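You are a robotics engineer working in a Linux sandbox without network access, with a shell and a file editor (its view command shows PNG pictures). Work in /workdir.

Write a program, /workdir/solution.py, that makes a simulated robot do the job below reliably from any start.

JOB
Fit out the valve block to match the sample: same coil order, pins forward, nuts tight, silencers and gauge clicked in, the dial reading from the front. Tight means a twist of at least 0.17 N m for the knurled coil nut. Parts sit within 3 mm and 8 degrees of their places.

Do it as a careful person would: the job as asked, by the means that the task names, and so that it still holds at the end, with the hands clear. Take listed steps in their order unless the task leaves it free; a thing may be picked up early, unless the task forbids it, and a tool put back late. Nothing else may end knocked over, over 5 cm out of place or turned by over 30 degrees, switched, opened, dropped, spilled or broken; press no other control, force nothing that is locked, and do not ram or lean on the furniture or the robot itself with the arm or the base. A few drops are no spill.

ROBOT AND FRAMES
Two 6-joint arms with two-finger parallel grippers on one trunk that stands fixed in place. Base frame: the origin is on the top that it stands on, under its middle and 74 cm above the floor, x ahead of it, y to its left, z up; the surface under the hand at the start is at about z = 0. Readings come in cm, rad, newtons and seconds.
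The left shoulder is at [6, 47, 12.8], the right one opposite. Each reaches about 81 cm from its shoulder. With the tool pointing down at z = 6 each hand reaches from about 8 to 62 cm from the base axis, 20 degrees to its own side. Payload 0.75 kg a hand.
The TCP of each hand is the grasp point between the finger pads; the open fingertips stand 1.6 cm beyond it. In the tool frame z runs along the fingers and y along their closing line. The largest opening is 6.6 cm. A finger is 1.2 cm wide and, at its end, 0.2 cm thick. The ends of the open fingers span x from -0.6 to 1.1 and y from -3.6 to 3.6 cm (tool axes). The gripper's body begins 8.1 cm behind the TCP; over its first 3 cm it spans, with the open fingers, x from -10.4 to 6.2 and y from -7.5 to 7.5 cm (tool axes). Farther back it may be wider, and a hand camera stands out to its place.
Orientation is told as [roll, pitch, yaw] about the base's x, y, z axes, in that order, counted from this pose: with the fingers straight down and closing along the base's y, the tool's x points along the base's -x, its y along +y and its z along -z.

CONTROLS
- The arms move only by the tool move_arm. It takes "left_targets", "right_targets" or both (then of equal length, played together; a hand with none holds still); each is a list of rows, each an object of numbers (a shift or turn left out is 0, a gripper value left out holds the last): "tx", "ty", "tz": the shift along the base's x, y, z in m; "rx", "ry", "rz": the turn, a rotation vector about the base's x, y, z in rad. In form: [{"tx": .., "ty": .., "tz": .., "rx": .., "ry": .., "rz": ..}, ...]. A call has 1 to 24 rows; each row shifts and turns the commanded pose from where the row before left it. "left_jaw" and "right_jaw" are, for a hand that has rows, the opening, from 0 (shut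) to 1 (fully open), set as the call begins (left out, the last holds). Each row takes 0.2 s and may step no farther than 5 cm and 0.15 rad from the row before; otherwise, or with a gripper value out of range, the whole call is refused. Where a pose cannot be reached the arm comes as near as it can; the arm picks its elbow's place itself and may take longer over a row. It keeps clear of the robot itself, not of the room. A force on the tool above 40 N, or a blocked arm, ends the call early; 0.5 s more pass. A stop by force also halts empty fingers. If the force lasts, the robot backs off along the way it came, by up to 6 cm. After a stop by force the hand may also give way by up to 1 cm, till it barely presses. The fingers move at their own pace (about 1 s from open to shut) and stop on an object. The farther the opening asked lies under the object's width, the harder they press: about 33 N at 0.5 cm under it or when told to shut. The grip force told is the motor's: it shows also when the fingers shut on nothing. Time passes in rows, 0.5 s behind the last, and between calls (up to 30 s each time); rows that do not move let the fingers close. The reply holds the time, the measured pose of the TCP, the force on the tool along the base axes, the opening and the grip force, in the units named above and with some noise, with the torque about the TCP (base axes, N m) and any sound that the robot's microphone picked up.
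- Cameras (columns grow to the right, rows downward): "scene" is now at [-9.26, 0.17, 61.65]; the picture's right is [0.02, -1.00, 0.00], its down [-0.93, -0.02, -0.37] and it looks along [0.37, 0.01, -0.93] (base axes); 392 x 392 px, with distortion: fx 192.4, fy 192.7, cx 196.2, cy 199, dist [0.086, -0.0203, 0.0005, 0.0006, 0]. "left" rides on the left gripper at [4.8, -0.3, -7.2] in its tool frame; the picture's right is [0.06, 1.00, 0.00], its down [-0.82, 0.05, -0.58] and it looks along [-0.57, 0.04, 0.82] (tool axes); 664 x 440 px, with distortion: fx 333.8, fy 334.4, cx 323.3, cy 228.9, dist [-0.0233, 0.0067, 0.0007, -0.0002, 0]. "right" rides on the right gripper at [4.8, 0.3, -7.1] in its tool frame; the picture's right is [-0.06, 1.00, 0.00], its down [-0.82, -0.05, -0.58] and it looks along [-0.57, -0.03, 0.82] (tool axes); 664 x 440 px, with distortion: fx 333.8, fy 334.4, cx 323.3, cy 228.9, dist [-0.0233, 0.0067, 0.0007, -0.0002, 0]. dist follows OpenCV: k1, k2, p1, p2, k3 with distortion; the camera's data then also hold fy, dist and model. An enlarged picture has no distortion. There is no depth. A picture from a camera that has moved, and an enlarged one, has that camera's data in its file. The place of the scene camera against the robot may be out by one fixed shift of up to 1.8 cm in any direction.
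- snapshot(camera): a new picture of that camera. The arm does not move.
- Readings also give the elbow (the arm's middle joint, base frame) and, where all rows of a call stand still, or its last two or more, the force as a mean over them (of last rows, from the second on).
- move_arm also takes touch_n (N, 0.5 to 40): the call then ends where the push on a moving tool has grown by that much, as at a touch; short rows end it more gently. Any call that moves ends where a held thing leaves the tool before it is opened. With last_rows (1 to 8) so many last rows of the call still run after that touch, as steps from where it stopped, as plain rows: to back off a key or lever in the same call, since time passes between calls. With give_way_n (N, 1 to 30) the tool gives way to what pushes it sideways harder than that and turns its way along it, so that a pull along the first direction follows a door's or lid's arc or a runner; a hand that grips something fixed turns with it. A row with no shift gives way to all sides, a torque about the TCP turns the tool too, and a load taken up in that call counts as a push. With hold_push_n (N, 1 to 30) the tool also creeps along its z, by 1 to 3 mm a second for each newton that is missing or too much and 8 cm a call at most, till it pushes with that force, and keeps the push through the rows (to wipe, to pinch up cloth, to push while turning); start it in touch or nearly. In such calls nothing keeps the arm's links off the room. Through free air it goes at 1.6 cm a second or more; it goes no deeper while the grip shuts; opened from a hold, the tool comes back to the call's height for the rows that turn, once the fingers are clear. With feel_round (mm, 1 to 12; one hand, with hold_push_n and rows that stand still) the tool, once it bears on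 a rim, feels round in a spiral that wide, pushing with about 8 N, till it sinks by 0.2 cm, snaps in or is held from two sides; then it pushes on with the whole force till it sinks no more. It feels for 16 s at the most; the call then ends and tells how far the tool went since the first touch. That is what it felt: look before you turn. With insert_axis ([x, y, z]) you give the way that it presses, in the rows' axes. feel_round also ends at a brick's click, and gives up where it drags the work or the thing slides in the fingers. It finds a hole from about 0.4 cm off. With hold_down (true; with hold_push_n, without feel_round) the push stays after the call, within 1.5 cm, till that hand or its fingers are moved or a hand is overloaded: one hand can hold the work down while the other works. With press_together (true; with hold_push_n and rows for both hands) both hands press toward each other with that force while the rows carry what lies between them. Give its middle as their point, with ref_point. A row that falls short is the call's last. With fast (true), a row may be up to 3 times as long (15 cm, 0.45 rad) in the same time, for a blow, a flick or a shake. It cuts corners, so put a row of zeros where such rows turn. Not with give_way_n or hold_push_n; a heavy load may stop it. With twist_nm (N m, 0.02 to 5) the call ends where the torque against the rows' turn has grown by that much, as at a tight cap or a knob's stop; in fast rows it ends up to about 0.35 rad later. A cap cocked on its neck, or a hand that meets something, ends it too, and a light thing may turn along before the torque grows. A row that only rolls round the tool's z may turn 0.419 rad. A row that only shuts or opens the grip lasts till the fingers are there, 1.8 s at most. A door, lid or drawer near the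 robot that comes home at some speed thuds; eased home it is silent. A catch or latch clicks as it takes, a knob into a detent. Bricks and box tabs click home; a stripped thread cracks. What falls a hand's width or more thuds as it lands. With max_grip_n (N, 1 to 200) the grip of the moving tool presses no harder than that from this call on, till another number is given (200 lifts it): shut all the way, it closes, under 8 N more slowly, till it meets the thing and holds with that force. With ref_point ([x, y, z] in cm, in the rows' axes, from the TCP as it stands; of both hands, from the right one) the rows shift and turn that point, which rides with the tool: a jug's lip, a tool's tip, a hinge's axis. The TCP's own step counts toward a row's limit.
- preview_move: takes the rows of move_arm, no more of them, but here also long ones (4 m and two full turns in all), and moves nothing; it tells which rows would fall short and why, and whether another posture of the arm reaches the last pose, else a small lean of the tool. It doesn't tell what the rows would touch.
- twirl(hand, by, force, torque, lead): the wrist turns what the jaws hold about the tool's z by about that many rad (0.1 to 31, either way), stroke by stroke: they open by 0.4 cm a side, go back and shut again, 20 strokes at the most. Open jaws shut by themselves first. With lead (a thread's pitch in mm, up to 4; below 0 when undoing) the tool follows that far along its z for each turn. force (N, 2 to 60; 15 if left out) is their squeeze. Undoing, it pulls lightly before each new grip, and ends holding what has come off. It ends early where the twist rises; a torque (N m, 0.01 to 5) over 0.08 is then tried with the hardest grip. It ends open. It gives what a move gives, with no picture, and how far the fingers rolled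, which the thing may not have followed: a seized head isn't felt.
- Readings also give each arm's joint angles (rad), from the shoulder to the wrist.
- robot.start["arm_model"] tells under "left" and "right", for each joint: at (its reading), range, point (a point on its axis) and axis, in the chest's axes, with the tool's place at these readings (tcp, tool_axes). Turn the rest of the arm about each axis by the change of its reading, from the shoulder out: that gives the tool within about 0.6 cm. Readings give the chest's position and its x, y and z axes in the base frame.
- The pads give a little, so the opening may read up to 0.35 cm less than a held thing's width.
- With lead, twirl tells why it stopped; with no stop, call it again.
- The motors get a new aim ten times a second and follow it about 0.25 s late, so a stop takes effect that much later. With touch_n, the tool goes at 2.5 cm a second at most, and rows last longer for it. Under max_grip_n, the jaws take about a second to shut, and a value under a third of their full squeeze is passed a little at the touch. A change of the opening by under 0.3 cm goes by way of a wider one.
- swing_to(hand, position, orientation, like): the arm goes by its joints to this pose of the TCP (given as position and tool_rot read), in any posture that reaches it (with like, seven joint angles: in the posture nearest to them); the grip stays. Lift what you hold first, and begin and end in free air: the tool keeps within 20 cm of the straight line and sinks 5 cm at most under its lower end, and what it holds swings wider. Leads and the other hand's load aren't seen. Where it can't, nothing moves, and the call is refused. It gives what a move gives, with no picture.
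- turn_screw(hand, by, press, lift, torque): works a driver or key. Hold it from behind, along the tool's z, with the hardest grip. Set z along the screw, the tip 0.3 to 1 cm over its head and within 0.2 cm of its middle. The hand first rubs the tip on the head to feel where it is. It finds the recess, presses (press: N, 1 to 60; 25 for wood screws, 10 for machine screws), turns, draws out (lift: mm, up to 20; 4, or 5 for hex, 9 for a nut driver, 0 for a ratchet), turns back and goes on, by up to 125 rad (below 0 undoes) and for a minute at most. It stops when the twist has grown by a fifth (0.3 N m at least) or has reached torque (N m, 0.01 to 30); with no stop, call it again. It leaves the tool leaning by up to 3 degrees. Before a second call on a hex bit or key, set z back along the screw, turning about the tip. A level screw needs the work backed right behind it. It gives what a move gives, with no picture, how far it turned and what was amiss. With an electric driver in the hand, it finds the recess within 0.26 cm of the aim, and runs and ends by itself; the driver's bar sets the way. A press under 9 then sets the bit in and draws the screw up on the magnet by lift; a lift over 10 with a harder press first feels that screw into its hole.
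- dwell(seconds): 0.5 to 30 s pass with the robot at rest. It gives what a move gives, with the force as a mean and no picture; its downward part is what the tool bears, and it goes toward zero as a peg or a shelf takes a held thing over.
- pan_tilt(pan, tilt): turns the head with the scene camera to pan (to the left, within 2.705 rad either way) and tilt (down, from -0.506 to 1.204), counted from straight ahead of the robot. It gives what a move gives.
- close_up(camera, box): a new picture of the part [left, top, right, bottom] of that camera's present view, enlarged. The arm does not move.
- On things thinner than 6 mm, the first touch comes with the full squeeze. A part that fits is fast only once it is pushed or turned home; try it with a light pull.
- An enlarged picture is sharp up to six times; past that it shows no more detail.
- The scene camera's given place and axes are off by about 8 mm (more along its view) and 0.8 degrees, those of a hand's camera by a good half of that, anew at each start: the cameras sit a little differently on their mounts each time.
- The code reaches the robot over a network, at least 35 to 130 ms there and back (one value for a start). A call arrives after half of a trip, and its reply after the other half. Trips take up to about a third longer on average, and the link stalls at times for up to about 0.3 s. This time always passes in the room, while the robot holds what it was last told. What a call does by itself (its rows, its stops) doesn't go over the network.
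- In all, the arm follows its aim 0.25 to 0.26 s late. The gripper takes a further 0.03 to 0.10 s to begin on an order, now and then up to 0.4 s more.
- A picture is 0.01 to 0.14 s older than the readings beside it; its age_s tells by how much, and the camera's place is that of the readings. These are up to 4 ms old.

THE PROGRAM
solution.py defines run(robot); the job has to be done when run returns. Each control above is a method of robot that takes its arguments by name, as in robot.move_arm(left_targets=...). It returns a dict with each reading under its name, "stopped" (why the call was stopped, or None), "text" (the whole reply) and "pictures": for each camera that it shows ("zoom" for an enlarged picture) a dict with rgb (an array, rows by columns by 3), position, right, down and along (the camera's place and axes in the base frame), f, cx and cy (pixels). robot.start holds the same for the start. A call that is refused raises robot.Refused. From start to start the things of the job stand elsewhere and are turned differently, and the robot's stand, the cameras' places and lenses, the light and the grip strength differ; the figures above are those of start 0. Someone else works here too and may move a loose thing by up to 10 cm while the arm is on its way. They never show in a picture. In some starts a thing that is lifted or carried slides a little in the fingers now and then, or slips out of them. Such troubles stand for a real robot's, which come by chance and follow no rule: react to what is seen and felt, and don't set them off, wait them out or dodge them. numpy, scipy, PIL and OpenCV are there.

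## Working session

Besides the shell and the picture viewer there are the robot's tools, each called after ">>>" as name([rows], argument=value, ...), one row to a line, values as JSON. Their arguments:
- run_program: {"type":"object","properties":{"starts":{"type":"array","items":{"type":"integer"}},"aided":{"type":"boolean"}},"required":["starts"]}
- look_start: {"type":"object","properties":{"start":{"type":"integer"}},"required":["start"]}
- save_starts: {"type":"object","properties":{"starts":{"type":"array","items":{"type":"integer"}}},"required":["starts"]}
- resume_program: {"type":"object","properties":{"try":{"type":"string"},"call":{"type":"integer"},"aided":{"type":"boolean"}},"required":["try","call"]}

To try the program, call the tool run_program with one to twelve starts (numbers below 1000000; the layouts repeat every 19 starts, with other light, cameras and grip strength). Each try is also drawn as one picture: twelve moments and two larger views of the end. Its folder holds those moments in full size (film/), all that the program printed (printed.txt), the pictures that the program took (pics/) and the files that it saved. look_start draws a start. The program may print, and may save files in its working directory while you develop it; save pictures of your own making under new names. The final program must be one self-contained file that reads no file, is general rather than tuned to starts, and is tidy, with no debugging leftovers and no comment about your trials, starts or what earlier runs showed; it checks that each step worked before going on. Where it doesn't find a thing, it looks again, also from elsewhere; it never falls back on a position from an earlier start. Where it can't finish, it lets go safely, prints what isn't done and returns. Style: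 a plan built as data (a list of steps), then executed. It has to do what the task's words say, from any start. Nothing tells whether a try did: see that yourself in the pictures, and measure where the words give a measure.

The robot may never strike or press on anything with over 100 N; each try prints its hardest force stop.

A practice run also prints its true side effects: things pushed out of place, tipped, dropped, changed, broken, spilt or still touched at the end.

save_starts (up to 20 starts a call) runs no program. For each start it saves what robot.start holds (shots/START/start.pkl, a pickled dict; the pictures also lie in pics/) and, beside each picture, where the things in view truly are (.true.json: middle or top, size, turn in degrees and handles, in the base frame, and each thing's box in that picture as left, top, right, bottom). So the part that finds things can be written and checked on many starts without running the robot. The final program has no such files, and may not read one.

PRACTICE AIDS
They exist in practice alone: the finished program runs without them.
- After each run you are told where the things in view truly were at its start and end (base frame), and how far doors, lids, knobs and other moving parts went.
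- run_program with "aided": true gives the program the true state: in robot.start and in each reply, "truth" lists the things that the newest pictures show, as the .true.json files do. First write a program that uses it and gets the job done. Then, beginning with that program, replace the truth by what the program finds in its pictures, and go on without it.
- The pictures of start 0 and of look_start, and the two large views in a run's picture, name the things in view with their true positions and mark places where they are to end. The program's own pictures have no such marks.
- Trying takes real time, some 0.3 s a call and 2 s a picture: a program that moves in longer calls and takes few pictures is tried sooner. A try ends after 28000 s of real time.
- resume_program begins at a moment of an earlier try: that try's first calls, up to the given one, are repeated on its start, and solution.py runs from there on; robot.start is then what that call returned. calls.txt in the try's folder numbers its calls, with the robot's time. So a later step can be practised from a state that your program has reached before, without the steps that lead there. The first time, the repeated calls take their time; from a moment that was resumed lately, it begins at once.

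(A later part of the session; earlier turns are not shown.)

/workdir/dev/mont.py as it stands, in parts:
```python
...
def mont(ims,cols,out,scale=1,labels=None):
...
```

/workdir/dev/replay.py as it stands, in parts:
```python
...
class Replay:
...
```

```bash
cd /workdir && cat src/g_job.py
```

```text
# ---------------------------------------------------------------------------- the job

Step = namedtuple("Step", "name action part seat after")
Move = namedtuple("Move", "arm grasp goal")
Load = namedtuple("Load", "arm part held origin")
LEANS = [(0,), (0.25, -0.25), (0.5, -0.5), (0.785, -0.785, 0.96, -0.96)]
SPINS = [turn(z=index * np.pi / 8) for index in range(16)]
FINGER_ROOM, NUT_OPENING = 1.5, 4.2
MOST_TURNS, TIGHT = 11, 0.27
FEEL_AROUND = [(0, 0), (0, 0), (0.13, 0), (-0.13, 0), (0, 0.13), (0, -0.13)]
ON_A_LEVEL = [1.0, 1.0, 1.0, 0.015, 0.015, 0.2]


def is_upright(frame):
    return frame[2, 2] > 0.97


def raised(tool):
    """The tool drawn back along its fingers and lifted to the height for travel."""
    back = tool @ shift(z=-3)
    return shift(z=max(TRAVEL_HEIGHT - back[2, 3], 0)) @ back


def grasps(part, frame, lean):
    """Poses of the tool in the part's frame at which the fingers close along a level line."""
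    spins = SPINS if part.is_round else SPINS[::8]
    if not is_upright(frame):
        spins = [turn(z=np.arctan2(*frame[2, 1::-1])) @ spin for spin in SPINS[::8]]
    offsets = [(0, 0, part.short)] if lean == 0 else [(0.25, 0, max(part.short, 0.6)), (0.25, 0, 1.15)]
    return [shift(z=part.hold) @ spin @ turn(y=lean) @ DOWN @ inverse(shift(*offset))
            for spin in spins for offset in offsets]


class Job:
    """Finds the parts, carries them to the block and fastens them."""

    def __init__(self, robot):
        self.bench = Bench(robot)
        self.fixed = [POLE]
        self.blinds = []
        self.fitted = []
        self.loose = []
        self.kinds = [NUT, SILENCER, GAUGE]
        self.load = None

    # ------------------------------------------------------------------------ looking

    def prepare(self):
        """Finds the block, calibrates the arms and reads the sample. Gives its coils in their order."""
        bench = self.bench
        bench.locate_block()
        for arm in bench.arms:
            bench.calibrate(arm)
        self.fixed += [solid.moved(bench.block) for solid in [BLOCK_BODY, *BLOCK.solids, *map(TUBE.moved, TUBES)]]
        views = list(bench.overview())
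        sample, colours = self.read_sample(views)
        self.fixed.append(SAMPLE_ROOM.moved(sample))
        self.blinds = [(solid.moved(sample), 0.7) for solid in SAMPLE.solids]
        coils = [coil(colour) for colour in colours]
        self.kinds += coils
        self.survey(views)
        return coils

    def read_sample(self, views):
        for view in itertools.chain(views, self.bench.other_views()):
            for likeness, gauge in find_parts(view, GAUGE):
                if likeness > 0.45:
                    sample = (find_sample(self.bench.head_view(*gauge[:2, 3], 14), gauge)
                              or find_sample(view, gauge))
                    if sample:
                        return sample
        raise Trouble("the sample is not to be seen")

    def mask(self, view):
        """Keeps the sample and what is fitted already from being taken for loose parts."""
        view.blinds += self.blinds + [(solid, 0.3) for part, frame in self.fitted for solid in part.solids(frame)]
        return view

    def survey(self, views):
        found = [(likeness, part, frame) for view in map(self.mask, views) for part in self.kinds
                 for likeness, frame in find_parts(view, part) if likeness > 0.5]
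        self.loose = []
        for _, part, frame in sorted(found, key=lambda entry: -entry[0]):
            middle = apply(frame, part.eye)
            if all(norm((middle - apply(place, other.eye))[:2]) > 2.2 for other, place in self.loose):
                self.loose.append((part, frame))

    def find(self, part):
        """The pose of such a part as a hand's camera sees it from close by."""
        for views in (None, self.bench.overview(), self.bench.other_views()):
            if views:
                self.survey(views)
            for entry in [entry for entry in self.loose if entry[0] is part][:3]:
                self.loose = [other for other in self.loose if other is not entry]
                frame = self.inspect(*entry)
                if frame is not None:
                    return frame
        raise Trouble(f"no {part.name} is to be found")

    def inspect(self, part, guess):
        """Looks at the place from above; the pose of the part near it, or None."""
        middle = apply(guess, part.eye)
        pointing = heading(guess) if part.has_front else 0
        views = [(arm, shift(*middle[:2], TRAVEL_HEIGHT + 1) @ turn(z=pointing) @ spin @ turn(y=lean) @ DOWN)
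                 for arm in self.bench.arms for spin in SPINS[::2] for lean in (0, 0.3)]
        rated = [(self.strain(arm, tool, 3.0, self.fixed) + 3 * norm(tool[:2, 2]), arm, tool) for arm, tool in views]
        for strain, arm, tool in sorted(rated, key=lambda entry: entry[0])[:6]:
            if strain < np.inf and self.bench.can_go(arm, tool):
                self.bench.go(arm, tool)
                view = self.mask(arm.look(middle, 5.5))
                found = [entry for floor in (0.4, 2.3, 5.2) for entry in find_parts(view, part, floor)
                         if norm((apply(entry[1], part.eye) - middle)[:2]) < 4]
                fits = [self.match(view, part, frame) for _, frame in sorted(found, key=lambda entry: -entry[0])[:3]]
                likeness, frame = max(fits, key=lambda entry: entry[0], default=(0, None))
                return frame if likeness > 0.55 else None
        return None

    @staticmethod
    def match(view, part, guess, radius=0.3, spread=ON_A_LEVEL, axes=np.eye(4)):
        """The likeness and exact pose of a part that is near the guess."""
        frame = Fit(part.shape, [view], scan(part.shape, view, guess, radius)[1], spread, axes=axes).pose
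        return scan(part.shape, view, frame)[0], with_front(view, part, frame)

    def sight(self, arm, part, guess, radius=0.8):
        """The pose of a part that should be near the guess."""
        likeness, frame = self.match(arm.look(apply(guess, part.shape.corners), radius), part, guess, radius)
        if likeness < 0.45:
            raise Trouble(f"the {part.name} is not where it was")
        return frame

    def sight_load(self, arm, view):
        """Finds out how the part lies in the fingers now."""
        part, held = self.load.part, self.load.held
        pivot = shift(*apply(held, (0, 0, part.hold)))
        spread = np.array([0.5, 0.1, 0.5, 0.01, 0.004, 0.01])
        steady = self.match(view, part, arm.tool @ held, 0.8, spread, arm.tool)
        swung = max((self.match(view, part, arm.tool @ pivot @ turn(y=angle) @ inverse(pivot) @ held, 0.8,
                                spread * (1, 1, 1, 1, 40, 1), arm.tool) for angle in (0, 0.2, -0.2, 0.4, -0.4)),
                    key=lambda entry: entry[0])
        likeness, frame = swung if swung[0] > steady[0] + 0.03 else steady
        if likeness < 0.35:
            raise Trouble(f"the {part.name} is not to be seen in the fingers")
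        self.load = self.load._replace(held=inverse(arm.tool) @ frame)

    # ------------------------------------------------------------------------ choosing a grasp

    @staticmethod
    def strain(arm, tool, opening, obstacles, floor=0.0):
        """How awkward a pose of the tool is; infinite where it is out of reach or lacks room."""
        points = apply(tool, hand_points(opening))
        if tool[2, 2] > -0.5 or points[:, 2].min() < floor + 0.1:
            return np.inf
        room = min(solid.distance(points).min() for solid in obstacles)
        if room < 0.1 or not (arm.reaches(tool) and arm.reaches(raised(tool))):
            return np.inf
        joints = arm.joints_for(tool)
        low = points[norm(points - tool[:3, 3]) > 6, 2].min()
        return 2 * max(1 - room, 0) + max(3 - low, 0) + 0.1 * joints[5] ** 2 + 2 * max(1.2 - joints[2], 0)

    def moves(self, part, frame, goal, any_turn, may_lean):
        """The ways in which one hand can take the part to the goal, the easiest first."""
        opening = part.width + FINGER_ROOM
        floor = apply(frame, part.shape.corners)[:, 2].min() + PORT_DEPTH * (part.has_stem and is_upright(frame))
        obstacles = self.fixed + [solid for kind, place in self.fitted + self.loose for solid in kind.solids(place)]
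        known = {}
        for leans in LEANS if may_lean else LEANS[:1]:
            rated = []
            for arm, lean in itertools.product(self.bench.arms, leans):
                for grasp in grasps(part, frame, lean):
                    taking = self.strain(arm, frame @ grasp, opening, obstacles, floor)
                    for end in [goal @ spin for spin in SPINS[:16 if any_turn else 1] if taking < np.inf]:
                        key = (arm.side, *(end @ grasp).round(2).flat)
                        if key not in known:
                            known[key] = self.strain(arm, end @ grasp, opening, obstacles)
                        short = norm(grasp[:3, 3] - (0, 0, part.hold))
                        rated.append((taking + known[key] + short, Move(arm, grasp, end)))
            yield from (move for strain, move in sorted(rated, key=lambda entry: entry[0])[:40] if strain < np.inf)

    def choose(self, part, frame, goal, any_turn, may_lean):
        for move in self.moves(part, frame, goal, any_turn, may_lean):
            start, end = frame @ move.grasp, move.goal @ move.grasp
            if self.bench.can_go(move.arm, raised(start), start, raised(start), raised(end), end):
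                return move
        return None

    # ------------------------------------------------------------------------ carrying

    def take(self, part, frame, move):
        arm = move.arm
        self.bench.go(arm, raised(frame @ move.grasp))
        arm.grip(part.width + FINGER_ROOM)
        arm.glide(frame @ move.grasp @ shift(z=-3), 1.5)
        for back in (1.0, 0.0):
            arm.glide(frame @ move.grasp @ shift(z=-back))
            seen = self.sight(arm, part, frame)
            frame = seen if part.has_front or not is_upright(seen) else seen @ turn(z=heading(inverse(seen) @ frame))
        arm.settle(frame @ move.grasp, within=0.07, leeway=0.15)
        arm.grip(0)
        if abs(arm.width + 0.1 - part.width) > 0.25:
            raise Trouble(f"the fingers did not close on the {part.name}")
        held = inverse(arm.tool) @ frame
        self.load = Load(arm, part, shift(y=-held[1, 3]) @ held, frame)
        arm.glide(shift(z=2.5) @ arm.tool, 0.6)
        self.bench.rise(arm)

    def holds(self):
        return self.load is not None and self.load.arm.width > self.load.part.width - 0.6

    def aim(self, goal, entry):
        """Holds the part over the goal and looks at both. Gives the goal as the hand sees it."""
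        arm, part, held, _ = self.load
        arm.glide(shift(z=entry + (4.0 if part is GAUGE else 2.2)) @ goal @ inverse(held))
        if not self.holds():
            raise Trouble(f"the {part.name} slipped out of the fingers")
        view = arm.look(np.vstack([apply(arm.tool @ held, part.shape.corners), apply(goal, circle(4, entry))]), 0.8)
        self.sight_load(arm, view)
        view.blinds += [(solid, 0.15) for kind, frame in self.fitted + [(part, arm.tool @ self.load.held)]
                        for solid in kind.solids(frame)]
        fit = Fit(BLOCK, [view], self.bench.block, [0.15] * 3 + [0.004] * 3, 0.25)
        self.bench.report(part, fit, goal, self.load.held, held)
        return fit.pose @ inverse(self.bench.block) @ goal if fit.support > 0.7 and fit.count > 15 else goal

    def put(self, goal, entry):
        """Lowers the part until it has entered its hole or tube, which begins that far above the goal.

        Gives the pose of the tool with the part at the goal.
        """
        arm = self.load.arm
        over = shift(z=entry + 2.2) @ goal @ inverse(self.load.held)
        self.bench.go(arm, shift(z=max(TRAVEL_HEIGHT - over[2, 3], 0)) @ over)
        for offset in FEEL_AROUND:
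            seated = self.aim(goal, entry) @ inverse(self.load.held)
            seated = shift(*arm.tool[:2, :2] @ offset) @ seated
            arm.glide(shift(z=entry + 0.45) @ seated, 0.6)
            arm.settle(shift(z=entry + 0.45) @ seated, self.load.held[:3, 3])
            for depth in (0.8, 1.1):
                arm.glide(shift(z=max(entry - depth, -0.3)) @ seated, 0.3, free=False)
                self.bench.trace(arm, ('enter', depth, gap(seated, arm.tool)[:3]))
                if gap(seated, arm.tool)[2] < max(entry - min(0.45, 0.22 * entry), 0.2):
                    return seated
                if arm.force[2] > 9:
                    break
        raise Trouble(f"the {self.load.part.name} does not go into its place")

    def lower(self, seated):
        """Goes on down until the part rests."""
        arm = self.load.arm
        for depth in (0.1, 0.4):
            arm.glide(shift(z=-depth) @ seated, 0.5, free=False)
            if gap(seated, arm.tool)[2] < 0.1 or arm.force[2] > 8:
                break

    def let_go(self, arm):
        self.load = None
        arm.grip(min(arm.width + FINGER_ROOM, FULL_OPENING))
        arm.glide(arm.tool @ shift(z=-3), 0.8)
        self.bench.rise(arm)

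    def bring(self, step, entry):
        """Takes a part to its seat, by way of a resting place if no one hand can. The hand holds on."""
        part, block = step.part, self.bench.block
        frame, seat = self.find(part), block @ step.seat
        last_leg = not part.has_front, part.has_stem
        move = self.choose(part, frame, seat, *last_leg)
        if move is None:
            frame = self.rest_between(part, frame, seat, last_leg)
            move = self.choose(part, frame, seat, *last_leg)
        if move is None:
            raise Trouble(f"neither hand can take the {part.name} on")
        self.take(part, frame, move)
        return self.put(move.goal, entry)

    def rest_between(self, part, frame, seat, last_leg):
        """Sets the part down on the block where a hand can take it on to the seat. Gives its pose."""
        for place in PORT_SEATS if part.has_stem else LEDGES:
            place = self.bench.block @ place
            free = all(norm(gap(place, other)[:2]) > 3 for _, other in self.fitted + self.loose)
            if free and any(self.moves(part, place, seat, *last_leg)):
                move = self.choose(part, frame, place, part.is_round, True)
                if move:
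                    self.take(part, frame, move)
                    self.lower(self.put(move.goal, PORT_DEPTH * part.has_stem))
                    self.let_go(move.arm)
                    return self.sight(move.arm, part, move.goal)
        raise Trouble(f"neither hand can take the {part.name} to its place")

    def recover(self):
        """Sets down what is held, gets the hands clear and forgets where the loose parts were."""
        if self.holds():
            origin = self.load.origin
            try:
                self.lower(self.put(origin, PORT_DEPTH * (self.load.part.has_stem and is_upright(origin))))
            except Trouble as trouble:
                print(f"While setting the {self.load.part.name} down: {trouble}")
        self.load, self.loose = None, []
        for arm in self.bench.arms:
            if arm.tool[2, 3] < TRAVEL_HEIGHT + 2:
                self.let_go(arm)

    # ------------------------------------------------------------------------ the steps

    def confirm(self, arm, step, above=(-0.15, 0.15)):
        """Checks that the part stands at its seat, and takes note of it."""
        seat = self.bench.block @ step.seat
        self.fitted = [entry for entry in self.fitted if norm(gap(entry[1], seat)[:3]) > 1]
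        frame = self.sight(arm, step.part, shift(z=np.mean(above)) @ seat)
        error = gap(seat, frame)
        self.bench.trace(arm, ('check', step.name, error))
        turned = step.part.has_front and abs(error[5]) > np.radians(6)
        if norm(error[:2]) > 0.2 or not above[0] < error[2] < above[1] or norm(error[3:5]) > 0.08 or turned:
            raise Trouble(f"the {step.part.name} does not sit right")
        self.fitted.append((step.part, seat))

    def slide_on(self, step):
        self.lower(self.bring(step, TUBE_TOP - VALVE_TOP))
        arm = self.load.arm
        self.let_go(arm)
        self.confirm(arm, step, (-0.2, 0.2))

    def start_nut(self, step):
        self.bring(step, TUBE_TOP - COIL_TOP)
        arm = self.load.arm
        self.let_go(arm)
        self.confirm(arm, step, (-0.2, 1.0))

    def free_roll(self, arm):
        """The readings between which the last joint can turn where the tool is."""
        free = []
        for end in (-2.8, 2.8):
            for angle in np.linspace(end, arm.read[5], 8):
                sweep = np.linspace(arm.read, np.r_[arm.read[:5], angle], 5)
                if arm.can_visit(*[arm.true_tool(joints, arm.errors) for joints in sweep]):
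                    break
            free.append(angle)
        return free

    def tighten(self, step):
        axis = shift(*(self.bench.block @ step.seat)[:3, 3]) @ shift(z=NUT.hold + NUT.short + 0.15)
        rated = [(self.strain(arm, axis @ spin @ DOWN, NUT_OPENING, self.fixed), arm, axis @ spin @ DOWN)
                 for arm in self.bench.arms for spin in SPINS]
        for strain, arm, tool in sorted(rated, key=lambda entry: entry[0]):
            if strain < np.inf and self.bench.can_go(arm, raised(tool), tool):
                break
        else:
            raise Trouble("neither hand reaches the nut")
        self.bench.go(arm, raised(tool))
        arm.grip(NUT_OPENING)
        arm.glide(tool, 0.8)
        clockwise = int(np.sign(arm.chain.axes[5] @ arm.chain.tool[:3, 2]))
        first, last = self.free_roll(arm)[::clockwise]

        def take_hold(force):
            arm.roll(first)
            arm.settle(axis @ turn(z=heading(arm.tool @ DOWN)) @ DOWN, within=0.06, leeway=0.22)
            arm.grip(0, force)
            if abs(arm.width + 0.07 - NUT.width) > 0.2:
                raise Trouble("the fingers did not close on the nut")

        for _ in range(int(MOST_TURNS * 2 * np.pi / max(abs(last - first), 1.0))):
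            take_hold(15)
            try:
                arm.roll(last, 0.3, twist_nm=0.09)
                resists = arm.twist > 0.13
            except Stopped:
                resists = True
            self.bench.trace(arm, ('stroke', resists, arm.read[5], gap(axis, arm.tool)[:3]))
            arm.grip(NUT_OPENING)
            if resists:
                take_hold(28)
                for _ in range(8):
                    arm.roll(arm.command[5] + 0.07 * clockwise)
                    self.bench.trace(arm, ('tighten', gap(axis, arm.tool)[:3]))
                    if arm.twist >= TIGHT:
                        self.let_go(arm)
                        return self.confirm(arm, step, (-0.3, 0.2))
                arm.grip(NUT_OPENING)
        raise Trouble("the nut does not get tight")

    def click_in(self, step):
        seated = self.bring(step, PORT_DEPTH)
        arm = self.load.arm
        arm.heard = ""
        for depth in np.arange(0, 1.6, 0.25):
            arm.glide(shift(z=-depth) @ seated, 0.3, free=False)
            self.bench.trace(arm, ('push', depth, gap(seated, arm.tool)[:3]))
            if "snap" in arm.heard or arm.force[2] > 22:
                break
        self.let_go(arm)
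        if "snap" not in arm.heard.split("pop")[-1]:
            raise Trouble(f"the {step.part.name} has not clicked in")
        self.confirm(arm, step, (-0.2, 0.15))

    def perform(self, step):
        """Tries a step until it has worked, a few times at most."""
        for _ in range(4):
            try:
                step.action(self, step)
                return True
            except (Trouble, self.bench.robot.Refused) as trouble:
                print(f"{step.name}: {trouble}")
                self.recover()
        return False


def make_plan(coils):
    sides = ("left", "middle", "right")
    plan = [Step(f"{side} coil on", Job.slide_on, part, seat, None)
            for side, part, seat in zip(sides, coils, COIL_SEATS)]
    for side, seat in zip(sides, NUT_SEATS):
        plan += [Step(f"{side} nut on", Job.start_nut, NUT, seat, f"{side} coil on"),
                 Step(f"{side} nut tight", Job.tighten, NUT, seat, f"{side} nut on")]
    return plan + [Step("left silencer in", Job.click_in, SILENCER, PORT_SEATS[0], None),
                   Step("right silencer in", Job.click_in, SILENCER, PORT_SEATS[2], None),
                   Step("gauge in", Job.click_in, GAUGE, PORT_SEATS[1], None)]


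def run(robot):
    job = Job(robot)
    undone = []
    for step in make_plan(job.prepare()):
        if step.after in undone or not job.perform(step):
            undone.append(step.name)
    for arm in job.bench.arms:
        job.bench.park(arm)
    print("Not done: " + ", ".join(undone) if undone else "Done.")
```

```bash
cd /workdir && ls runs/015_start4 runs/015_start4/pics | head -20; grep -v -e stroke -e "(tighten" runs/015_start4/trace.txt | cut -c1-220 | head -80
```

```text
runs/015_start4:
calls.txt
film
film.png
log.pkl
pics
printed.txt
solution.py
trace.txt

runs/015_start4/pics:
000_left.json
000_left.png
000_right.json
000_right.png
000_scene.json
000_scene.png
007_scene.json
007_scene.png
008_zoom.json
75   survey nut(17,26) nut(15,21) nut(13,17) coi(19,12) coi(23,23) coi(21,18) gau(35,-25) sil(33,-19) sil(32,-15) sil(35,-2 L) sil(76,46 L) sil(35,4 L) sil(35,-0 L) sil(28,-21 L)
75 perform (left coil on) cpu 33
78   inspect (coil, [ 20.93  18.39   0.5    0.     0.   -18.  ]) -> [ 20.96  18.46   0.73   0.46   0.02 -18.05]
79   choose (coil, [ 20.96  18.46   0.73   0.46   0.02 -18.05], [33.51  6.96  5.2   0.    0.   -0.5 ]) -> (left, [-0.   0.   2.4  0.  -0.   0. ], [33.51  6.96  5.2   0.    0.   -0.5 ])
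84   sight (left, coil, [ 20.96  18.46   0.73   0.46   0.02 -18.05]) -> [ 20.9   18.44   0.76   0.38   1.05 -18.21]
86   sight (left, coil, [ 20.9   18.44   0.76   0.38   1.05 -18.21]) -> [ 20.87  18.44   0.77   0.4    1.32 -18.37]
93     aim block 62 1.0 [ 0.03 -0.   -0.03 -0.03  0.03 -0.01] held [ 0.02  0.   -2.33  0.17  0.5  -0.23] change [-0.02  0.    0.04 -0.09  0.28 -0.03]
95     (enter, 0.80, [-0.05  0.04  3.25]) F [ 1.1 -2.1  2.4] tw 0.02 w 2.09
100   sight (left, coil, [33.51  6.96  5.2   0.    0.   -0.5 ]) -> [33.53  6.97  5.18  0.07  0.8  -0.48]
100     (check, left coil on, [ 0.01  0.   -0.02  0.    0.01  0.  ]) F [-0.7 -0.6 -4.4] tw 0.02 w 3.59
100 perform (middle coil on) cpu 35
103   inspect (coil, [ 19.42  11.87   0.5    0.     0.   126.01]) -> [ 19.34  11.97   0.97  -0.01  -0.06 122.65]
104   choose (coil, [ 19.34  11.97   0.97  -0.01  -0.06 122.65], [33.47  1.76  5.2   0.    0.   -0.5 ]) -> (left, [  0.    -0.     2.4    0.    -0.   180.01], [33.47  1.76  5.2   0.    0.   -0.5 ])
109   sight (left, coil, [ 19.34  11.97   0.97  -0.01  -0.06 122.65]) -> [ 19.33  11.97   0.82   0.21  -0.1  122.62]
111   sight (left, coil, [ 19.33  11.97   0.82   0.21  -0.1  122.62]) -> [ 19.34  11.98   0.82   0.15  -0.08 122.62]
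117     aim block 73 1.0 [ 0.04  0.    0.    0.01 -0.05 -0.04] held [  0.02  -0.01  -2.45   0.14   0.16 178.85] change [-0.02 -0.01  0.02  0.15  0.06  0.7 ]
125     (enter, 0.80, [ 0.03 -0.02  3.48]) F [ 0.4 -1.3  1.9] tw 0.04 w 2.09
130   sight (left, coil, [33.47  1.76  5.2   0.    0.   -0.5 ]) -> [33.57  1.74  5.26  0.   -0.13 -0.59]
130     (check, middle coil on, [ 0.1  -0.02  0.06  0.   -0.   -0.  ]) F [-6.4  9.3 -3.9] tw 0.06 w 3.59
130 perform (right coil on) cpu 37
133   inspect (coil, [ 23.21  23.18   0.5    0.     0.   -18.  ]) -> [ 23.24  23.1    0.76   0.44   0.16 -22.1 ]
133   choose (coil, [ 23.24  23.1    0.76   0.44   0.16 -22.1 ], [33.42 -3.44  5.2   0.    0.   -0.5 ]) -> None
134   choose (coil, [ 23.24  23.1    0.76   0.44   0.16 -22.1 ], [27.04 -1.28  2.4   0.    0.   -0.5 ]) -> (left, [-0.   0.   2.4  0.  -0.   0. ], [27.04 -1.28  2.4   0.    0.   -0.5 ])
139   sight (left, coil, [ 23.24  23.1    0.76   0.44   0.16 -22.1 ]) -> [ 23.21  23.08   0.78   0.41   1.19 -22.19]
141   sight (left, coil, [ 23.21  23.08   0.78   0.41   1.19 -22.19]) -> [ 23.2   23.09   0.78   0.43   1.25 -22.25]
149     aim block 80 1.0 [-0.   -0.01 -0.   -0.08 -0.11 -0.09] held [ 0.04  0.01 -2.45  0.3   0.14 -0.02] change [ 0.01  0.01  0.02  0.01 -0.02  0.04]
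158     (enter, 0.80, [ 0.04 -0.13  0.01]) F [ 1.7 -4.6  7.5] tw 0.01 w 2.09
163   sight (left, coil, [27.04 -1.28  2.4   0.    0.   -0.5 ]) -> [27.   -1.29  2.43  0.07  0.46 -0.52]
165   choose (coil, [27.   -1.29  2.43  0.07  0.46 -0.52], [33.42 -3.44  5.2   0.    0.   -0.5 ]) -> (right, [-0.   0.   2.4  0.  -0.   0. ], [33.42 -3.44  5.2   0.    0.   -0.5 ])
170   sight (right, coil, [27.   -1.29  2.43  0.07  0.46 -0.52]) -> [27.02 -1.34  2.39 -0.06  1.04 -0.52]
172   sight (right, coil, [27.02 -1.34  2.39 -0.06  1.04 -0.52]) -> [27.01 -1.36  2.38 -0.22  1.23 -0.59]
179     aim block 49 1.0 [-0.   -0.01 -0.02  0.11  0.03 -0.05] held [-0.06 -0.01 -2.45 -0.05  0.03 -0.08] change [-0.   -0.01 -0.    0.04  0.09  0.08]
183     (enter, 0.80, [-0.06  0.04  3.39]) F [0.3 1.1 2.6] tw 0.01 w 2.09
188   sight (right, coil, [33.42 -3.44  5.2   0.    0.   -0.5 ]) -> [33.41 -3.41  5.22 -0.06  0.78 -0.36]
188     (check, right coil on, [-0.01  0.03  0.02 -0.    0.01  0.  ]) F [ 0.7  0.4 -3.2] tw 0.0 w 3.59
188 perform (left nut on) cpu 39
192   inspect (nut, [17.18 25.96  0.5   0.    0.    0.  ]) -> [17.38 26.01  0.68 -0.7  -0.41  0.14]
193   choose (nut, [17.38 26.01  0.68 -0.7  -0.41  0.14], [33.51  6.96  8.2   0.    0.   -0.5 ]) -> (left, [ -0.    0.    1.9  -0.   -0.  -67.5], [33.51  6.96  8.2   0.    0.   67.  ])
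198   sight (left, nut, [17.38 26.01  0.68 -0.7  -0.41  0.14]) -> [17.37 25.92  0.65 -0.54 -0.19 -6.81]
200   sight (left, nut, [17.37 25.92  0.65 -0.55 -0.16  0.14]) -> [17.36 26.02  0.76  0.34  0.21 -5.99]
211     aim block 31 0.94 [ 0.03 -0.03 -0.02 -0.01  0.13 -0.06] held [ 0.15 -0.01 -1.94 -0.45  0.1  67.43] change [-0.18 -0.01  0.21  0.25 -0.01  0.01]
222     (enter, 0.80, [0.11 0.03 0.63]) F [ 2.3 -1.9  2.7] tw 0.01 w 2.22
225   sight (left, nut, [33.51  6.96  8.6   0.    0.   -0.5 ]) -> [33.7   6.98  8.67  1.61 -1.03 -7.2 ]
225     (check, left nut on, [ 0.18  0.02  0.47  0.03 -0.02 -0.12]) F [ 0.4 -0.8 -4.2] tw 0.03 w 3.72
225 perform (left nut tight) cpu 42
231   free_roll (left) -> (-2.80, 2.80)
275    TEXT move_arm ['stopped in row 3 (left hand): the torque grew by the amount asked; the commanded pose is now the measured one']
287   sight (left, nut, [33.51  6.96  8.15  0.    0.   -0.5 ]) -> [33.57  6.9   8.15 -0.72  0.33  8.41]
287     (check, left nut tight, [ 0.05 -0.06 -0.05 -0.01  0.01  0.16]) F [-0.2 -0.4 -3.8] tw 0.0 w 3.74
287 perform (middle nut on) cpu 43
291   inspect (nut, [14.96 21.25  0.5   0.    0.    0.  ]) -> [15.02 21.27  0.49 -1.91  0.39  3.26]
292   choose (nut, [15.02 21.27  0.49 -1.91  0.39  3.26], [33.47  1.76  8.2   0.    0.   -0.5 ]) -> (left, [ -0.    0.    1.9  -0.   -0.  -67.5], [33.47  1.76  8.2   0.    0.   67.  ])
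297   sight (left, nut, [15.02 21.27  0.49 -1.91  0.39  3.26]) -> [15.04 21.29  0.69 -0.58  0.61 -3.29]
299   sight (left, nut, [15.04 21.29  0.69 -0.55  0.64  3.25]) -> [15.01 21.32  0.73 -0.14  0.41 -1.29]
307     aim block 40 0.98 [ 0.01 -0.04 -0.01 -0.07  0.06  0.  ] held [ 0.2  -0.01 -2.23 -0.24  0.23 67.31] change [-0.11 -0.01  0.21  0.2  -0.06 -0.12]
310     (enter, 0.80, [ 0.06 -0.04  0.85]) F [ 4.1 -5.9  0.7] tw 0.01 w 2.26
313   sight (left, nut, [33.47  1.76  8.6   0.    0.   -0.5 ]) -> [33.56  1.76  8.74  0.32 -0.7  -6.26]
313     (check, middle nut on, [ 0.1   0.    0.54  0.01 -0.01 -0.1 ]) F [-6.6  9.8 -3.1] tw 0.01 w 3.76
313 perform (middle nut tight) cpu 45
319   free_roll (left) -> (-2.80, 2.80)
362    TEXT move_arm ['stopped in row 19 (left hand): the torque grew by the amount asked; the commanded pose is now the measured one']
385    TEXT move_arm ['stopped in row 2 (left hand): the torque grew by the amount asked; the commanded pose is now the measured one']
399   sight TROUBLE the nut is not where it was
399 PRINT middle nut tight: the nut is not where it was
399 recover () cpu 46
408   free_roll (left) -> (-2.80, 2.80)
414    TEXT move_arm ['stopped in row 3 (left hand): the torque grew by the amount asked; the commanded pose is now the measured one']
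427   sight TROUBLE the nut is not where it was
427 PRINT middle nut tight: the nut is not where it was
427 recover () cpu 46
436   free_roll (left) -> (-2.80, 2.80)
441    TEXT move_arm ['stopped in row 3 (left hand): the torque grew by the amount asked; the commanded pose is now the measured one']
457   sight TROUBLE the nut is not where it was
457 PRINT middle nut tight: the nut is not where it was
457 recover () cpu 47
466   free_roll (left) -> (-2.80, 2.80)
475    TEXT move_arm ['stopped in row 3 (left hand): the torque grew by the amount asked; the commanded pose is now the measured one']
489   sight TROUBLE the nut is not where it was
489 PRINT middle nut tight: the nut is not where it was
489 recover () cpu 48
```

```bash
cd /workdir && cat dev/replay.py dev/lib.py dev/calls.py dev/mont.py dev/tiles.py dev/t11.py
```

```text
import pickle,glob,cv2,os
class Diverged(BaseException): pass
class Replay:
    class Refused(Exception): pass
    def __init__(s,folder):
        d=pickle.load(open(folder+'/log.pkl','rb')); s.folder=folder; s.start=d['start']; s.log=d['log']; s.k=0; s.truth=s.start.get('truth')
        for c,p in s.start['pictures'].items(): p['rgb']=cv2.imread(f'{folder}/pics/000_{c}.png')[...,::-1].copy()
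        files=sorted((f for f in glob.glob(folder+'/pics/*.png') if '/000_' not in f),key=lambda f:int(os.path.basename(f).split('_')[0]))
        s.files=dict(zip([i+1 for i,l in enumerate(s.log) if l[2].get('pictures')],files))
    def at(s,n):
        r=dict(s.log[n-1][2])
        if r.get('pictures'): r['pictures']={c:dict(p,rgb=cv2.imread(s.files[n])[...,::-1].copy()) for c,p in r['pictures'].items()}
        return r
    def __getattr__(s,name):
        def call(**k):
            if s.k>=len(s.log) or s.log[s.k][0]!=name: raise Diverged(s.k,name)
            s.k+=1; r=s.at(s.k); s.truth=r.get('truth') or s.truth
            return r
        return call
import glob,os
exec(''.join(open(f).read() for f in sorted(glob.glob('/workdir/src/[a-z]_*.py'))))
np.set_printoptions(precision=3,suppress=True,linewidth=200)
def undist(p):
    if 'dist' not in p: return p
    K=np.array([[p['f'],0,p['cx']],[0,p['fy'],p['cy']],[0,0,1.]]);N=K.copy();N[1,1]=p['f']
    mx,my=cv2.initUndistortRectifyMap(K,np.array(p['dist'],float),None,N,p['rgb'].shape[1::-1],cv2.CV_32FC1)
    q={k:v for k,v in p.items() if k not in('dist','fy')}; q['rgb']=cv2.remap(p['rgb'],mx,my,cv2.INTER_CUBIC); return q
def draw(view,items,crop=None,scale=1,size=None):
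    """items: (shape,pose)"""
    im=view.rgb.clip(0,255).astype(np.uint8)[...,::-1]
    o=np.zeros(2)
    if crop is not None:
        c=view.project(crop[0]); r=crop[1]*view.scale(crop[0]); scale=(size or 300)/(2*r); o=c-r
        im=cv2.warpAffine(im,np.array([[scale,0,-o[0]*scale],[0,scale,-o[1]*scale]]),(size or 300,)*2,flags=cv2.INTER_CUBIC)
    else: im=cv2.warpAffine(im,np.array([[scale,0,0],[0,scale,0.]]),tuple((view.size*scale).astype(int)),flags=cv2.INTER_CUBIC)
    im=im.copy()
    for sh,T in items:
        rows=sh.edges(T,view)
        if not len(rows): continue
        n,t,g=find_edges(view,T,rows,2.0); uv=view.project(apply(T,rows[:,:3]))
        for u,tt,gg in zip(uv,t,g):
            ok=gg and norm(u-tt)<1.2
            cv2.circle(im,tuple(np.int32(np.round((u-o)*scale*16))),20,(0,255,255) if ok else (255,0,255),-1,cv2.LINE_AA,4)
    return im
import sys,pickle; sys.path.insert(0,'dev')
from lib import *
d=pickle.load(open(f'runs/{sys.argv[1]}/log.pkl','rb')); np.set_printoptions(precision=2,suppress=True,linewidth=220)
for a,b in zip(sys.argv[2::2],sys.argv[3::2]):
  for n in range(int(a),int(b)+1):
    name,k,r=d['log'][n-1]
    side='left' if 'left_targets' in k or k.get('hand')=='left' else 'right'
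    if side+'_position' not in r: print(n,name); continue
    rows=np.array([list(w.values()) for w in k.get(side+'_targets',[{}])]); s=rows.sum(0)*[100,100,100,1,1,1] if rows.size else ''
    print(n,name[:4],side[0],len(rows),s,{q:round(v,2) for q,v in k.items() if 'jaw' in q or 'grip' in q} or '','|',r[side+'_position'],np.array(r[side+'_tool_rot']),'q',np.array(r[side+'_joint angles'])[[2,3,4,5,6]],'F',r[side+'_wrist_force'],r[side+'_wrist_torque'][2],r[side+'_gripper_width'])
import sys,cv2,numpy as np
def mont(ims,cols,out,scale=1,labels=None):
    ims=[cv2.resize(i,None,fx=scale,fy=scale,interpolation=cv2.INTER_CUBIC if scale>1 else cv2.INTER_AREA) if scale!=1 else i for i in ims]
    H=max(i.shape[0] for i in ims);W=max(i.shape[1] for i in ims)
    rows=(len(ims)+cols-1)//cols
    o=np.zeros((rows*H,cols*W,3),np.uint8)
    for k,i in enumerate(ims):
        if i.ndim==2: i=np.dstack([i]*3)
        o[k//cols*H:k//cols*H+i.shape[0],k%cols*W:k%cols*W+i.shape[1]]=i
        if labels: cv2.putText(o,str(labels[k]),(k%cols*W+4,k//cols*H+18),0,0.55,(0,255,255),2)
    cv2.imwrite(out,o)
if __name__=='__main__':
    out,cols,scale=sys.argv[1],int(sys.argv[2]),float(sys.argv[3])
    fs=sys.argv[4:]
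    mont([cv2.imread(f) for f in fs],cols,out,scale,[f.split('/')[-1][:-4] for f in fs])
import sys,pickle,time,json; sys.path.insert(0,'dev')
from lib import *; from mont import mont
def layouts(only=None):
    for f in sorted(glob.glob('runs/00[78]_start*'),key=lambda f:int(f.split('start')[1])):
        n=int(f.split('start')[1])
        if only and n not in only: continue
        T=pickle.load(open(f+'/tiles.pkl','rb')); V=[View(p) for p in T['tiles']]
        truth=json.load(open(f'shots/{n}/pics/000_scene.true.json'))['things']
        yield n,V,truth
import sys,pickle,time,json; sys.path.insert(0,'dev')
from lib import *
class R:
    start=pickle.load(open('shots/0/start.pkl','rb'))
    def preview_move(**k): return {}
J=Job(R); b=J.bench; b.block=shift(21.8,-3.27,2.4); J.fixed+=[s.moved(b.block) for s in [BLOCK_BODY,*BLOCK.solids,*map(TUBE.moved,TUBES)]]
C=coil(np.array([40,90,40.]))
def show(part,frame,goal,any_turn):
    t=time.time(); m=J.choose(part,frame,b.block@goal,any_turn,part.has_stem); print(part.name,m and (m.arm.side,to_vector(frame@m.grasp@DOWN),to_vector(m.goal@m.grasp@DOWN)),round(time.time()-t,1))
for s in COIL_SEATS: show(C,shift(16.8,23.7,.8)@turn(z=.75),s,False)
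show(C,b.block@LEDGES[0],COIL_SEATS[2],False)
for s in NUT_SEATS: show(NUT,shift(11,20,.8),s,True)
for s in PORT_SEATS[::2]: show(SILENCER,shift(26.7,-21,.7),s,True); show(SILENCER,shift(26.7,-21,0)@turn(z=3.7)@SILENCER.rests[1],s,True)
show(GAUGE,shift(24,-31,.7)@turn(z=-.28),PORT_SEATS[1],False)
```

```bash
cd /workdir && cat > dev/shots.py <<'E'
import sys; sys.path.insert(0,'dev')
from lib import *; from replay import Replay; from mont import mont
R=Replay('runs/'+sys.argv[1]); out=sys.argv[2]; cols=int(sys.argv[3]); sc=float(sys.argv[4]); ims=[];lab=[]
for a in sys.argv[5:]:
    n=int(a)
    while n not in R.files: n-=1
    ims.append(cv2.imread(R.files[n])); lab.append(n)
mont(ims,cols,out,sc,lab)
E
python dev/shots.py 015_start4 v/a.png 2 0.8 287 313 399 427; grep -v -e stroke -e "(tighten" runs/015_start4/trace.txt | cut -c1-220 | tail -n +81
```

```text
491 perform (right nut on) cpu 48
502   survey nut(13,17) gau(35,-25) coi(36,-4) sil(33,-19) sil(32,-15) coi(36,2) sil(76,46 L) coi(35,7) sil(28,-21 L)
505   inspect (nut, [12.74 16.57  0.5   0.    0.    0.  ]) -> [12.71 16.63  0.62 -1.58  0.78  0.61]
505   choose (nut, [12.71 16.63  0.62 -1.58  0.78  0.61], [33.42 -3.44  8.2   0.    0.   -0.5 ]) -> None
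506   choose (nut, [12.71 16.63  0.62 -1.58  0.78  0.61], [27.04 -1.28  2.4   0.    0.   -0.5 ]) -> (left, [ -0.    0.    1.9  -0.   -0.  -67.5], [27.04 -1.28  2.4   0.    0.   -0.5 ])
511   sight (left, nut, [12.71 16.63  0.62 -1.58  0.78  0.61]) -> [12.74 16.64  0.62 -0.61  0.02 -4.22]
513   sight (left, nut, [12.74 16.64  0.62 -0.61  0.04  0.6 ]) -> [12.76 16.57  0.65 -0.96 -0.34 -3.07]
519     aim block 34 1.0 [-0.03  0.05  0.06  0.19 -0.04 -0.11] held [ 0.03  0.   -1.92  0.1  -0.56 66.78] change [-0.04  0.    0.06 -0.01  0.1  -0.13]
523     (enter, 0.80, [-0.    0.04 -0.3 ]) F [ 2.4 -4.7 11.5] tw 0.02 w 2.24
528   sight (left, nut, [27.04 -1.28  2.4   0.    0.   -0.5 ]) -> [26.96 -1.09  2.24 -0.99 -0.03 -1.66]
530   choose (nut, [26.96 -1.09  2.24 -0.99 -0.03 -1.66], [33.42 -3.44  8.2   0.    0.   -0.5 ]) -> (right, [-0.  -0.   1.9  0.  -0.  67.5], [ 33.42  -3.44   8.2    0.     0.   -68.01])
535   sight (right, nut, [26.96 -1.09  2.24 -0.99 -0.03 -1.66]) -> [26.94 -1.06  2.39  0.02  1.13  6.27]
537   sight (right, nut, [26.94 -1.06  2.39 -0.06  1.13 -1.66]) -> [26.93 -1.15  2.45 -1.17  0.67  7.49]
543     aim block 28 1.0 [ 0.02 -0.02 -0.01  0.03  0.01  0.04] held [  0.23  -0.01  -1.7    9.93 -16.74 -66.61] change [ -0.27  -0.01  -0.06  -0.21 -19.26   0.03]
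548     (enter, 0.80, [ 0.12 -0.03  1.1 ]) F [ 9.1 11.3  5.6] tw 0.03 w 2.28
549     (enter, 1.10, [-0.04  0.01  0.8 ]) F [-4.  -5.8 12.7] tw 0.09 w 2.28
552   sight (right, nut, [33.42 -3.44  8.6   0.    0.   -0.5 ]) -> [33.42 -3.43  8.99  0.38  0.41 -2.38]
552     (check, right nut on, [-0.01  0.01  0.79  0.01  0.01 -0.03]) F [-7.7 -9.8 -3.5] tw 0.05 w 3.78
552 perform (right nut tight) cpu 73
558   free_roll (right) -> (-2.80, 2.80)
604    TEXT move_arm ['stopped in row 18 (right hand): the torque grew by the amount asked; the commanded pose is now the measured one']
618   sight (right, nut, [33.42 -3.44  8.15  0.    0.   -0.5 ]) -> [33.41 -3.45  8.14  0.3   0.24  3.49]
618     (check, right nut tight, [-0.01 -0.01 -0.06  0.01  0.    0.07]) F [ 1.1  0.4 -3.4] tw 0.02 w 3.74
618 perform (left silencer in) cpu 74
622   inspect (silencer, [ 33.31 -18.92   0.5    0.     0.     0.  ]) -> [ 32.18 -14.64   0.74   0.18  -0.04  -4.39]
623   choose (silencer, [ 32.18 -14.64   0.74   0.18  -0.04  -4.39], [26.92  8.02  0.9   0.    0.   -0.5 ]) -> (right, [  0.07   0.07   4.14   5.62 -13.58  44.76], [26.92  8.02  0.9   0.    0.   -0.5 ])
628   sight (right, silencer, [ 32.18 -14.64   0.74   0.18  -0.04  -4.39]) -> [ 32.17 -14.6    0.67  -0.08   0.04  -3.57]
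630   sight (right, silencer, [ 32.17 -14.6    0.67  -0.08   0.04  -4.39]) -> [ 32.17 -14.59   0.67  -0.     0.06  -3.38]
636     aim block 47 1.0 [ 0.01 -0.    0.03  0.08 -0.04  0.03] held [ -1.01  -0.    -3.96  -5.55  13.54 -44.93] change [-0.05 -0.    0.05  0.05 -0.01 -0.12]
648     (enter, 0.80, [0.04 0.07 0.82]) F [ 0.1 -1.3  1.9] tw 0.05 w 1.44
649     (push, 0.00, [0.03 0.07 0.23]) F [-0.3 -0.6  3.7] tw 0.0 w 1.44
650    TEXT move_arm ['heard: snap']
650     (push, 0.25, [-0.01  0.05 -0.04]) F [0.2 1.3 7.6] tw 0.05 w 1.44
654   sight (right, silencer, [26.92  8.02  0.87  0.    0.   -0.5 ]) -> [26.94  8.03  0.95  0.11 -0.16 -1.29]
654     (check, left silencer in, [ 0.02  0.01  0.05  0.   -0.   -0.01]) F [ -4.3 -11.9  -3.3] tw 0.04 w 2.94
654 perform (right silencer in) cpu 82
657   inspect (silencer, [ 32.3  -14.55   0.5    0.     0.     0.  ]) -> None
657   inspect (silencer, [ 76.34  46.41   1.3  -42.12  82.67  42.12]) -> None
660   inspect (silencer, [ 28.13 -20.76   1.3   42.12  82.67 -42.12]) -> None
670   survey gau(35,-25) coi(36,-3) coi(36,2) sil(33,-19) sil(53,-25 L) sil(76,46 L) coi(36,8) sil(28,-21 L) sil(33,-26 L)
673   inspect (silencer, [ 33.42 -18.84   0.5    0.     0.     0.  ]) -> [ 33.2  -18.97   0.7    0.03  -0.11   5.91]
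674   choose (silencer, [ 33.2  -18.97   0.7    0.03  -0.11   5.91], [26.81 -4.38  0.9   0.    0.   -0.5 ]) -> (right, [-0.  -0.   3.8  0.  -0.  45. ], [26.81 -4.38  0.9   0.    0.   -0.5 ])
679   sight (right, silencer, [ 33.2  -18.97   0.7    0.03  -0.11   5.91]) -> [ 33.2  -18.92   0.69   0.11  -0.09   5.77]
681   sight (right, silencer, [ 33.2  -18.92   0.69   0.11  -0.09   5.91]) -> [ 33.18 -18.93   0.68   0.2   -0.02  -2.87]
687     aim block 25 1.0 [ 0.01 -0.03  0.03 -0.   -0.01  0.  ] held [  0.03  -0.01  -3.87   0.06  -0.21 -45.03] change [-0.04 -0.01  0.04  0.16 -0.17  0.01]
691     (enter, 0.80, [ 0.05 -0.01  0.69]) F [0.1 2.  2.8] tw 0.02 w 1.44
692     (push, 0.00, [0.02 0.01 0.02]) F [1.7 1.4 3.6] tw 0.05 w 1.44
693    TEXT move_arm ['heard: snap']
693     (push, 0.25, [ 0.02  0.04 -0.07]) F [-0.3 -1.1  9.6] tw 0.0 w 1.44
697   sight (right, silencer, [26.81 -4.38  0.87  0.    0.   -0.5 ]) -> [26.85 -4.39  0.96  0.11 -0.14 -3.85]
697     (check, right silencer in, [ 0.04 -0.01  0.06  0.   -0.   -0.06]) F [-0.7  0.4 -4.1] tw 0.01 w 2.94
697 perform (gauge in) cpu 116
700   inspect (gauge, [ 34.83 -24.78   0.5    0.     0.     0.  ]) -> [ 34.47 -24.84   0.69  -0.26  -0.08  13.61]
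701   choose (gauge, [ 34.47 -24.84   0.69  -0.26  -0.08  13.61], [26.87  1.82  0.9   0.    0.   -0.5 ]) -> (right, [-0. -0.  4.  0. -0. 45.], [26.87  1.82  0.9   0.    0.   -0.5 ])
706   sight (right, gauge, [ 34.47 -24.84   0.69  -0.26  -0.08  13.61]) -> [ 34.45 -24.82   0.66  -0.41   0.32  16.08]
708   sight (right, gauge, [ 34.45 -24.82   0.66  -0.41   0.32  16.08]) -> [ 34.44 -24.84   0.66  -0.52   0.49  16.49]
714     aim block 21 1.0 [ 0.01  0.   -0.02 -0.02 -0.01  0.03] held [  0.05  -0.    -3.79   0.09  -0.   -44.3 ] change [ 0.   -0.    0.02 -0.08 -0.11  0.03]
722     (enter, 0.80, [0.12 0.31 1.49]) F [ 0.8  2.9 13. ] tw 0.0 w 3.86
724     aim block 21 1.0 [ 0.03 -0.02 -0.01 -0.03 -0.    0.07] held [  0.05  -0.    -3.79   0.11  -0.01 -44.36] change [ 0.    0.   -0.   -0.02 -0.01  0.06]
728     (enter, 0.80, [0.01 0.04 1.29]) F [-2.5 -4.5  9.4] tw 0.01 w 3.86
730     aim block 21 1.0 [ 0.01 -0.01  0.   -0.02 -0.01  0.03] held [  0.05  -0.    -3.79   0.06   0.01 -44.41] change [-0.   -0.   -0.    0.04  0.03  0.06]
742     (enter, 0.80, [0.06 0.08 0.83]) F [0.5 1.4 2.1] tw 0.01 w 3.86
743     (push, 0.00, [0.05 0.04 0.21]) F [1.4 2.7 3.6] tw 0.02 w 3.86
744    TEXT move_arm ['heard: snap']
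744     (push, 0.25, [ 0.09  0.07 -0.01]) F [2.1 3.5 6.6] tw 0.02 w 3.86
748   sight (right, gauge, [26.87  1.82  0.87  0.    0.   -0.5 ]) -> [26.89  1.82  0.89 -0.01  0.12 -2.94]
748     (check, gauge in, [ 0.02  0.   -0.01 -0.    0.   -0.04]) F [ -4.6 -12.   -3.3] tw 0.0 w 5.36
749 PRINT Not done: middle nut tight
749 PRINT calls 749 real 1580 cpu 118
```

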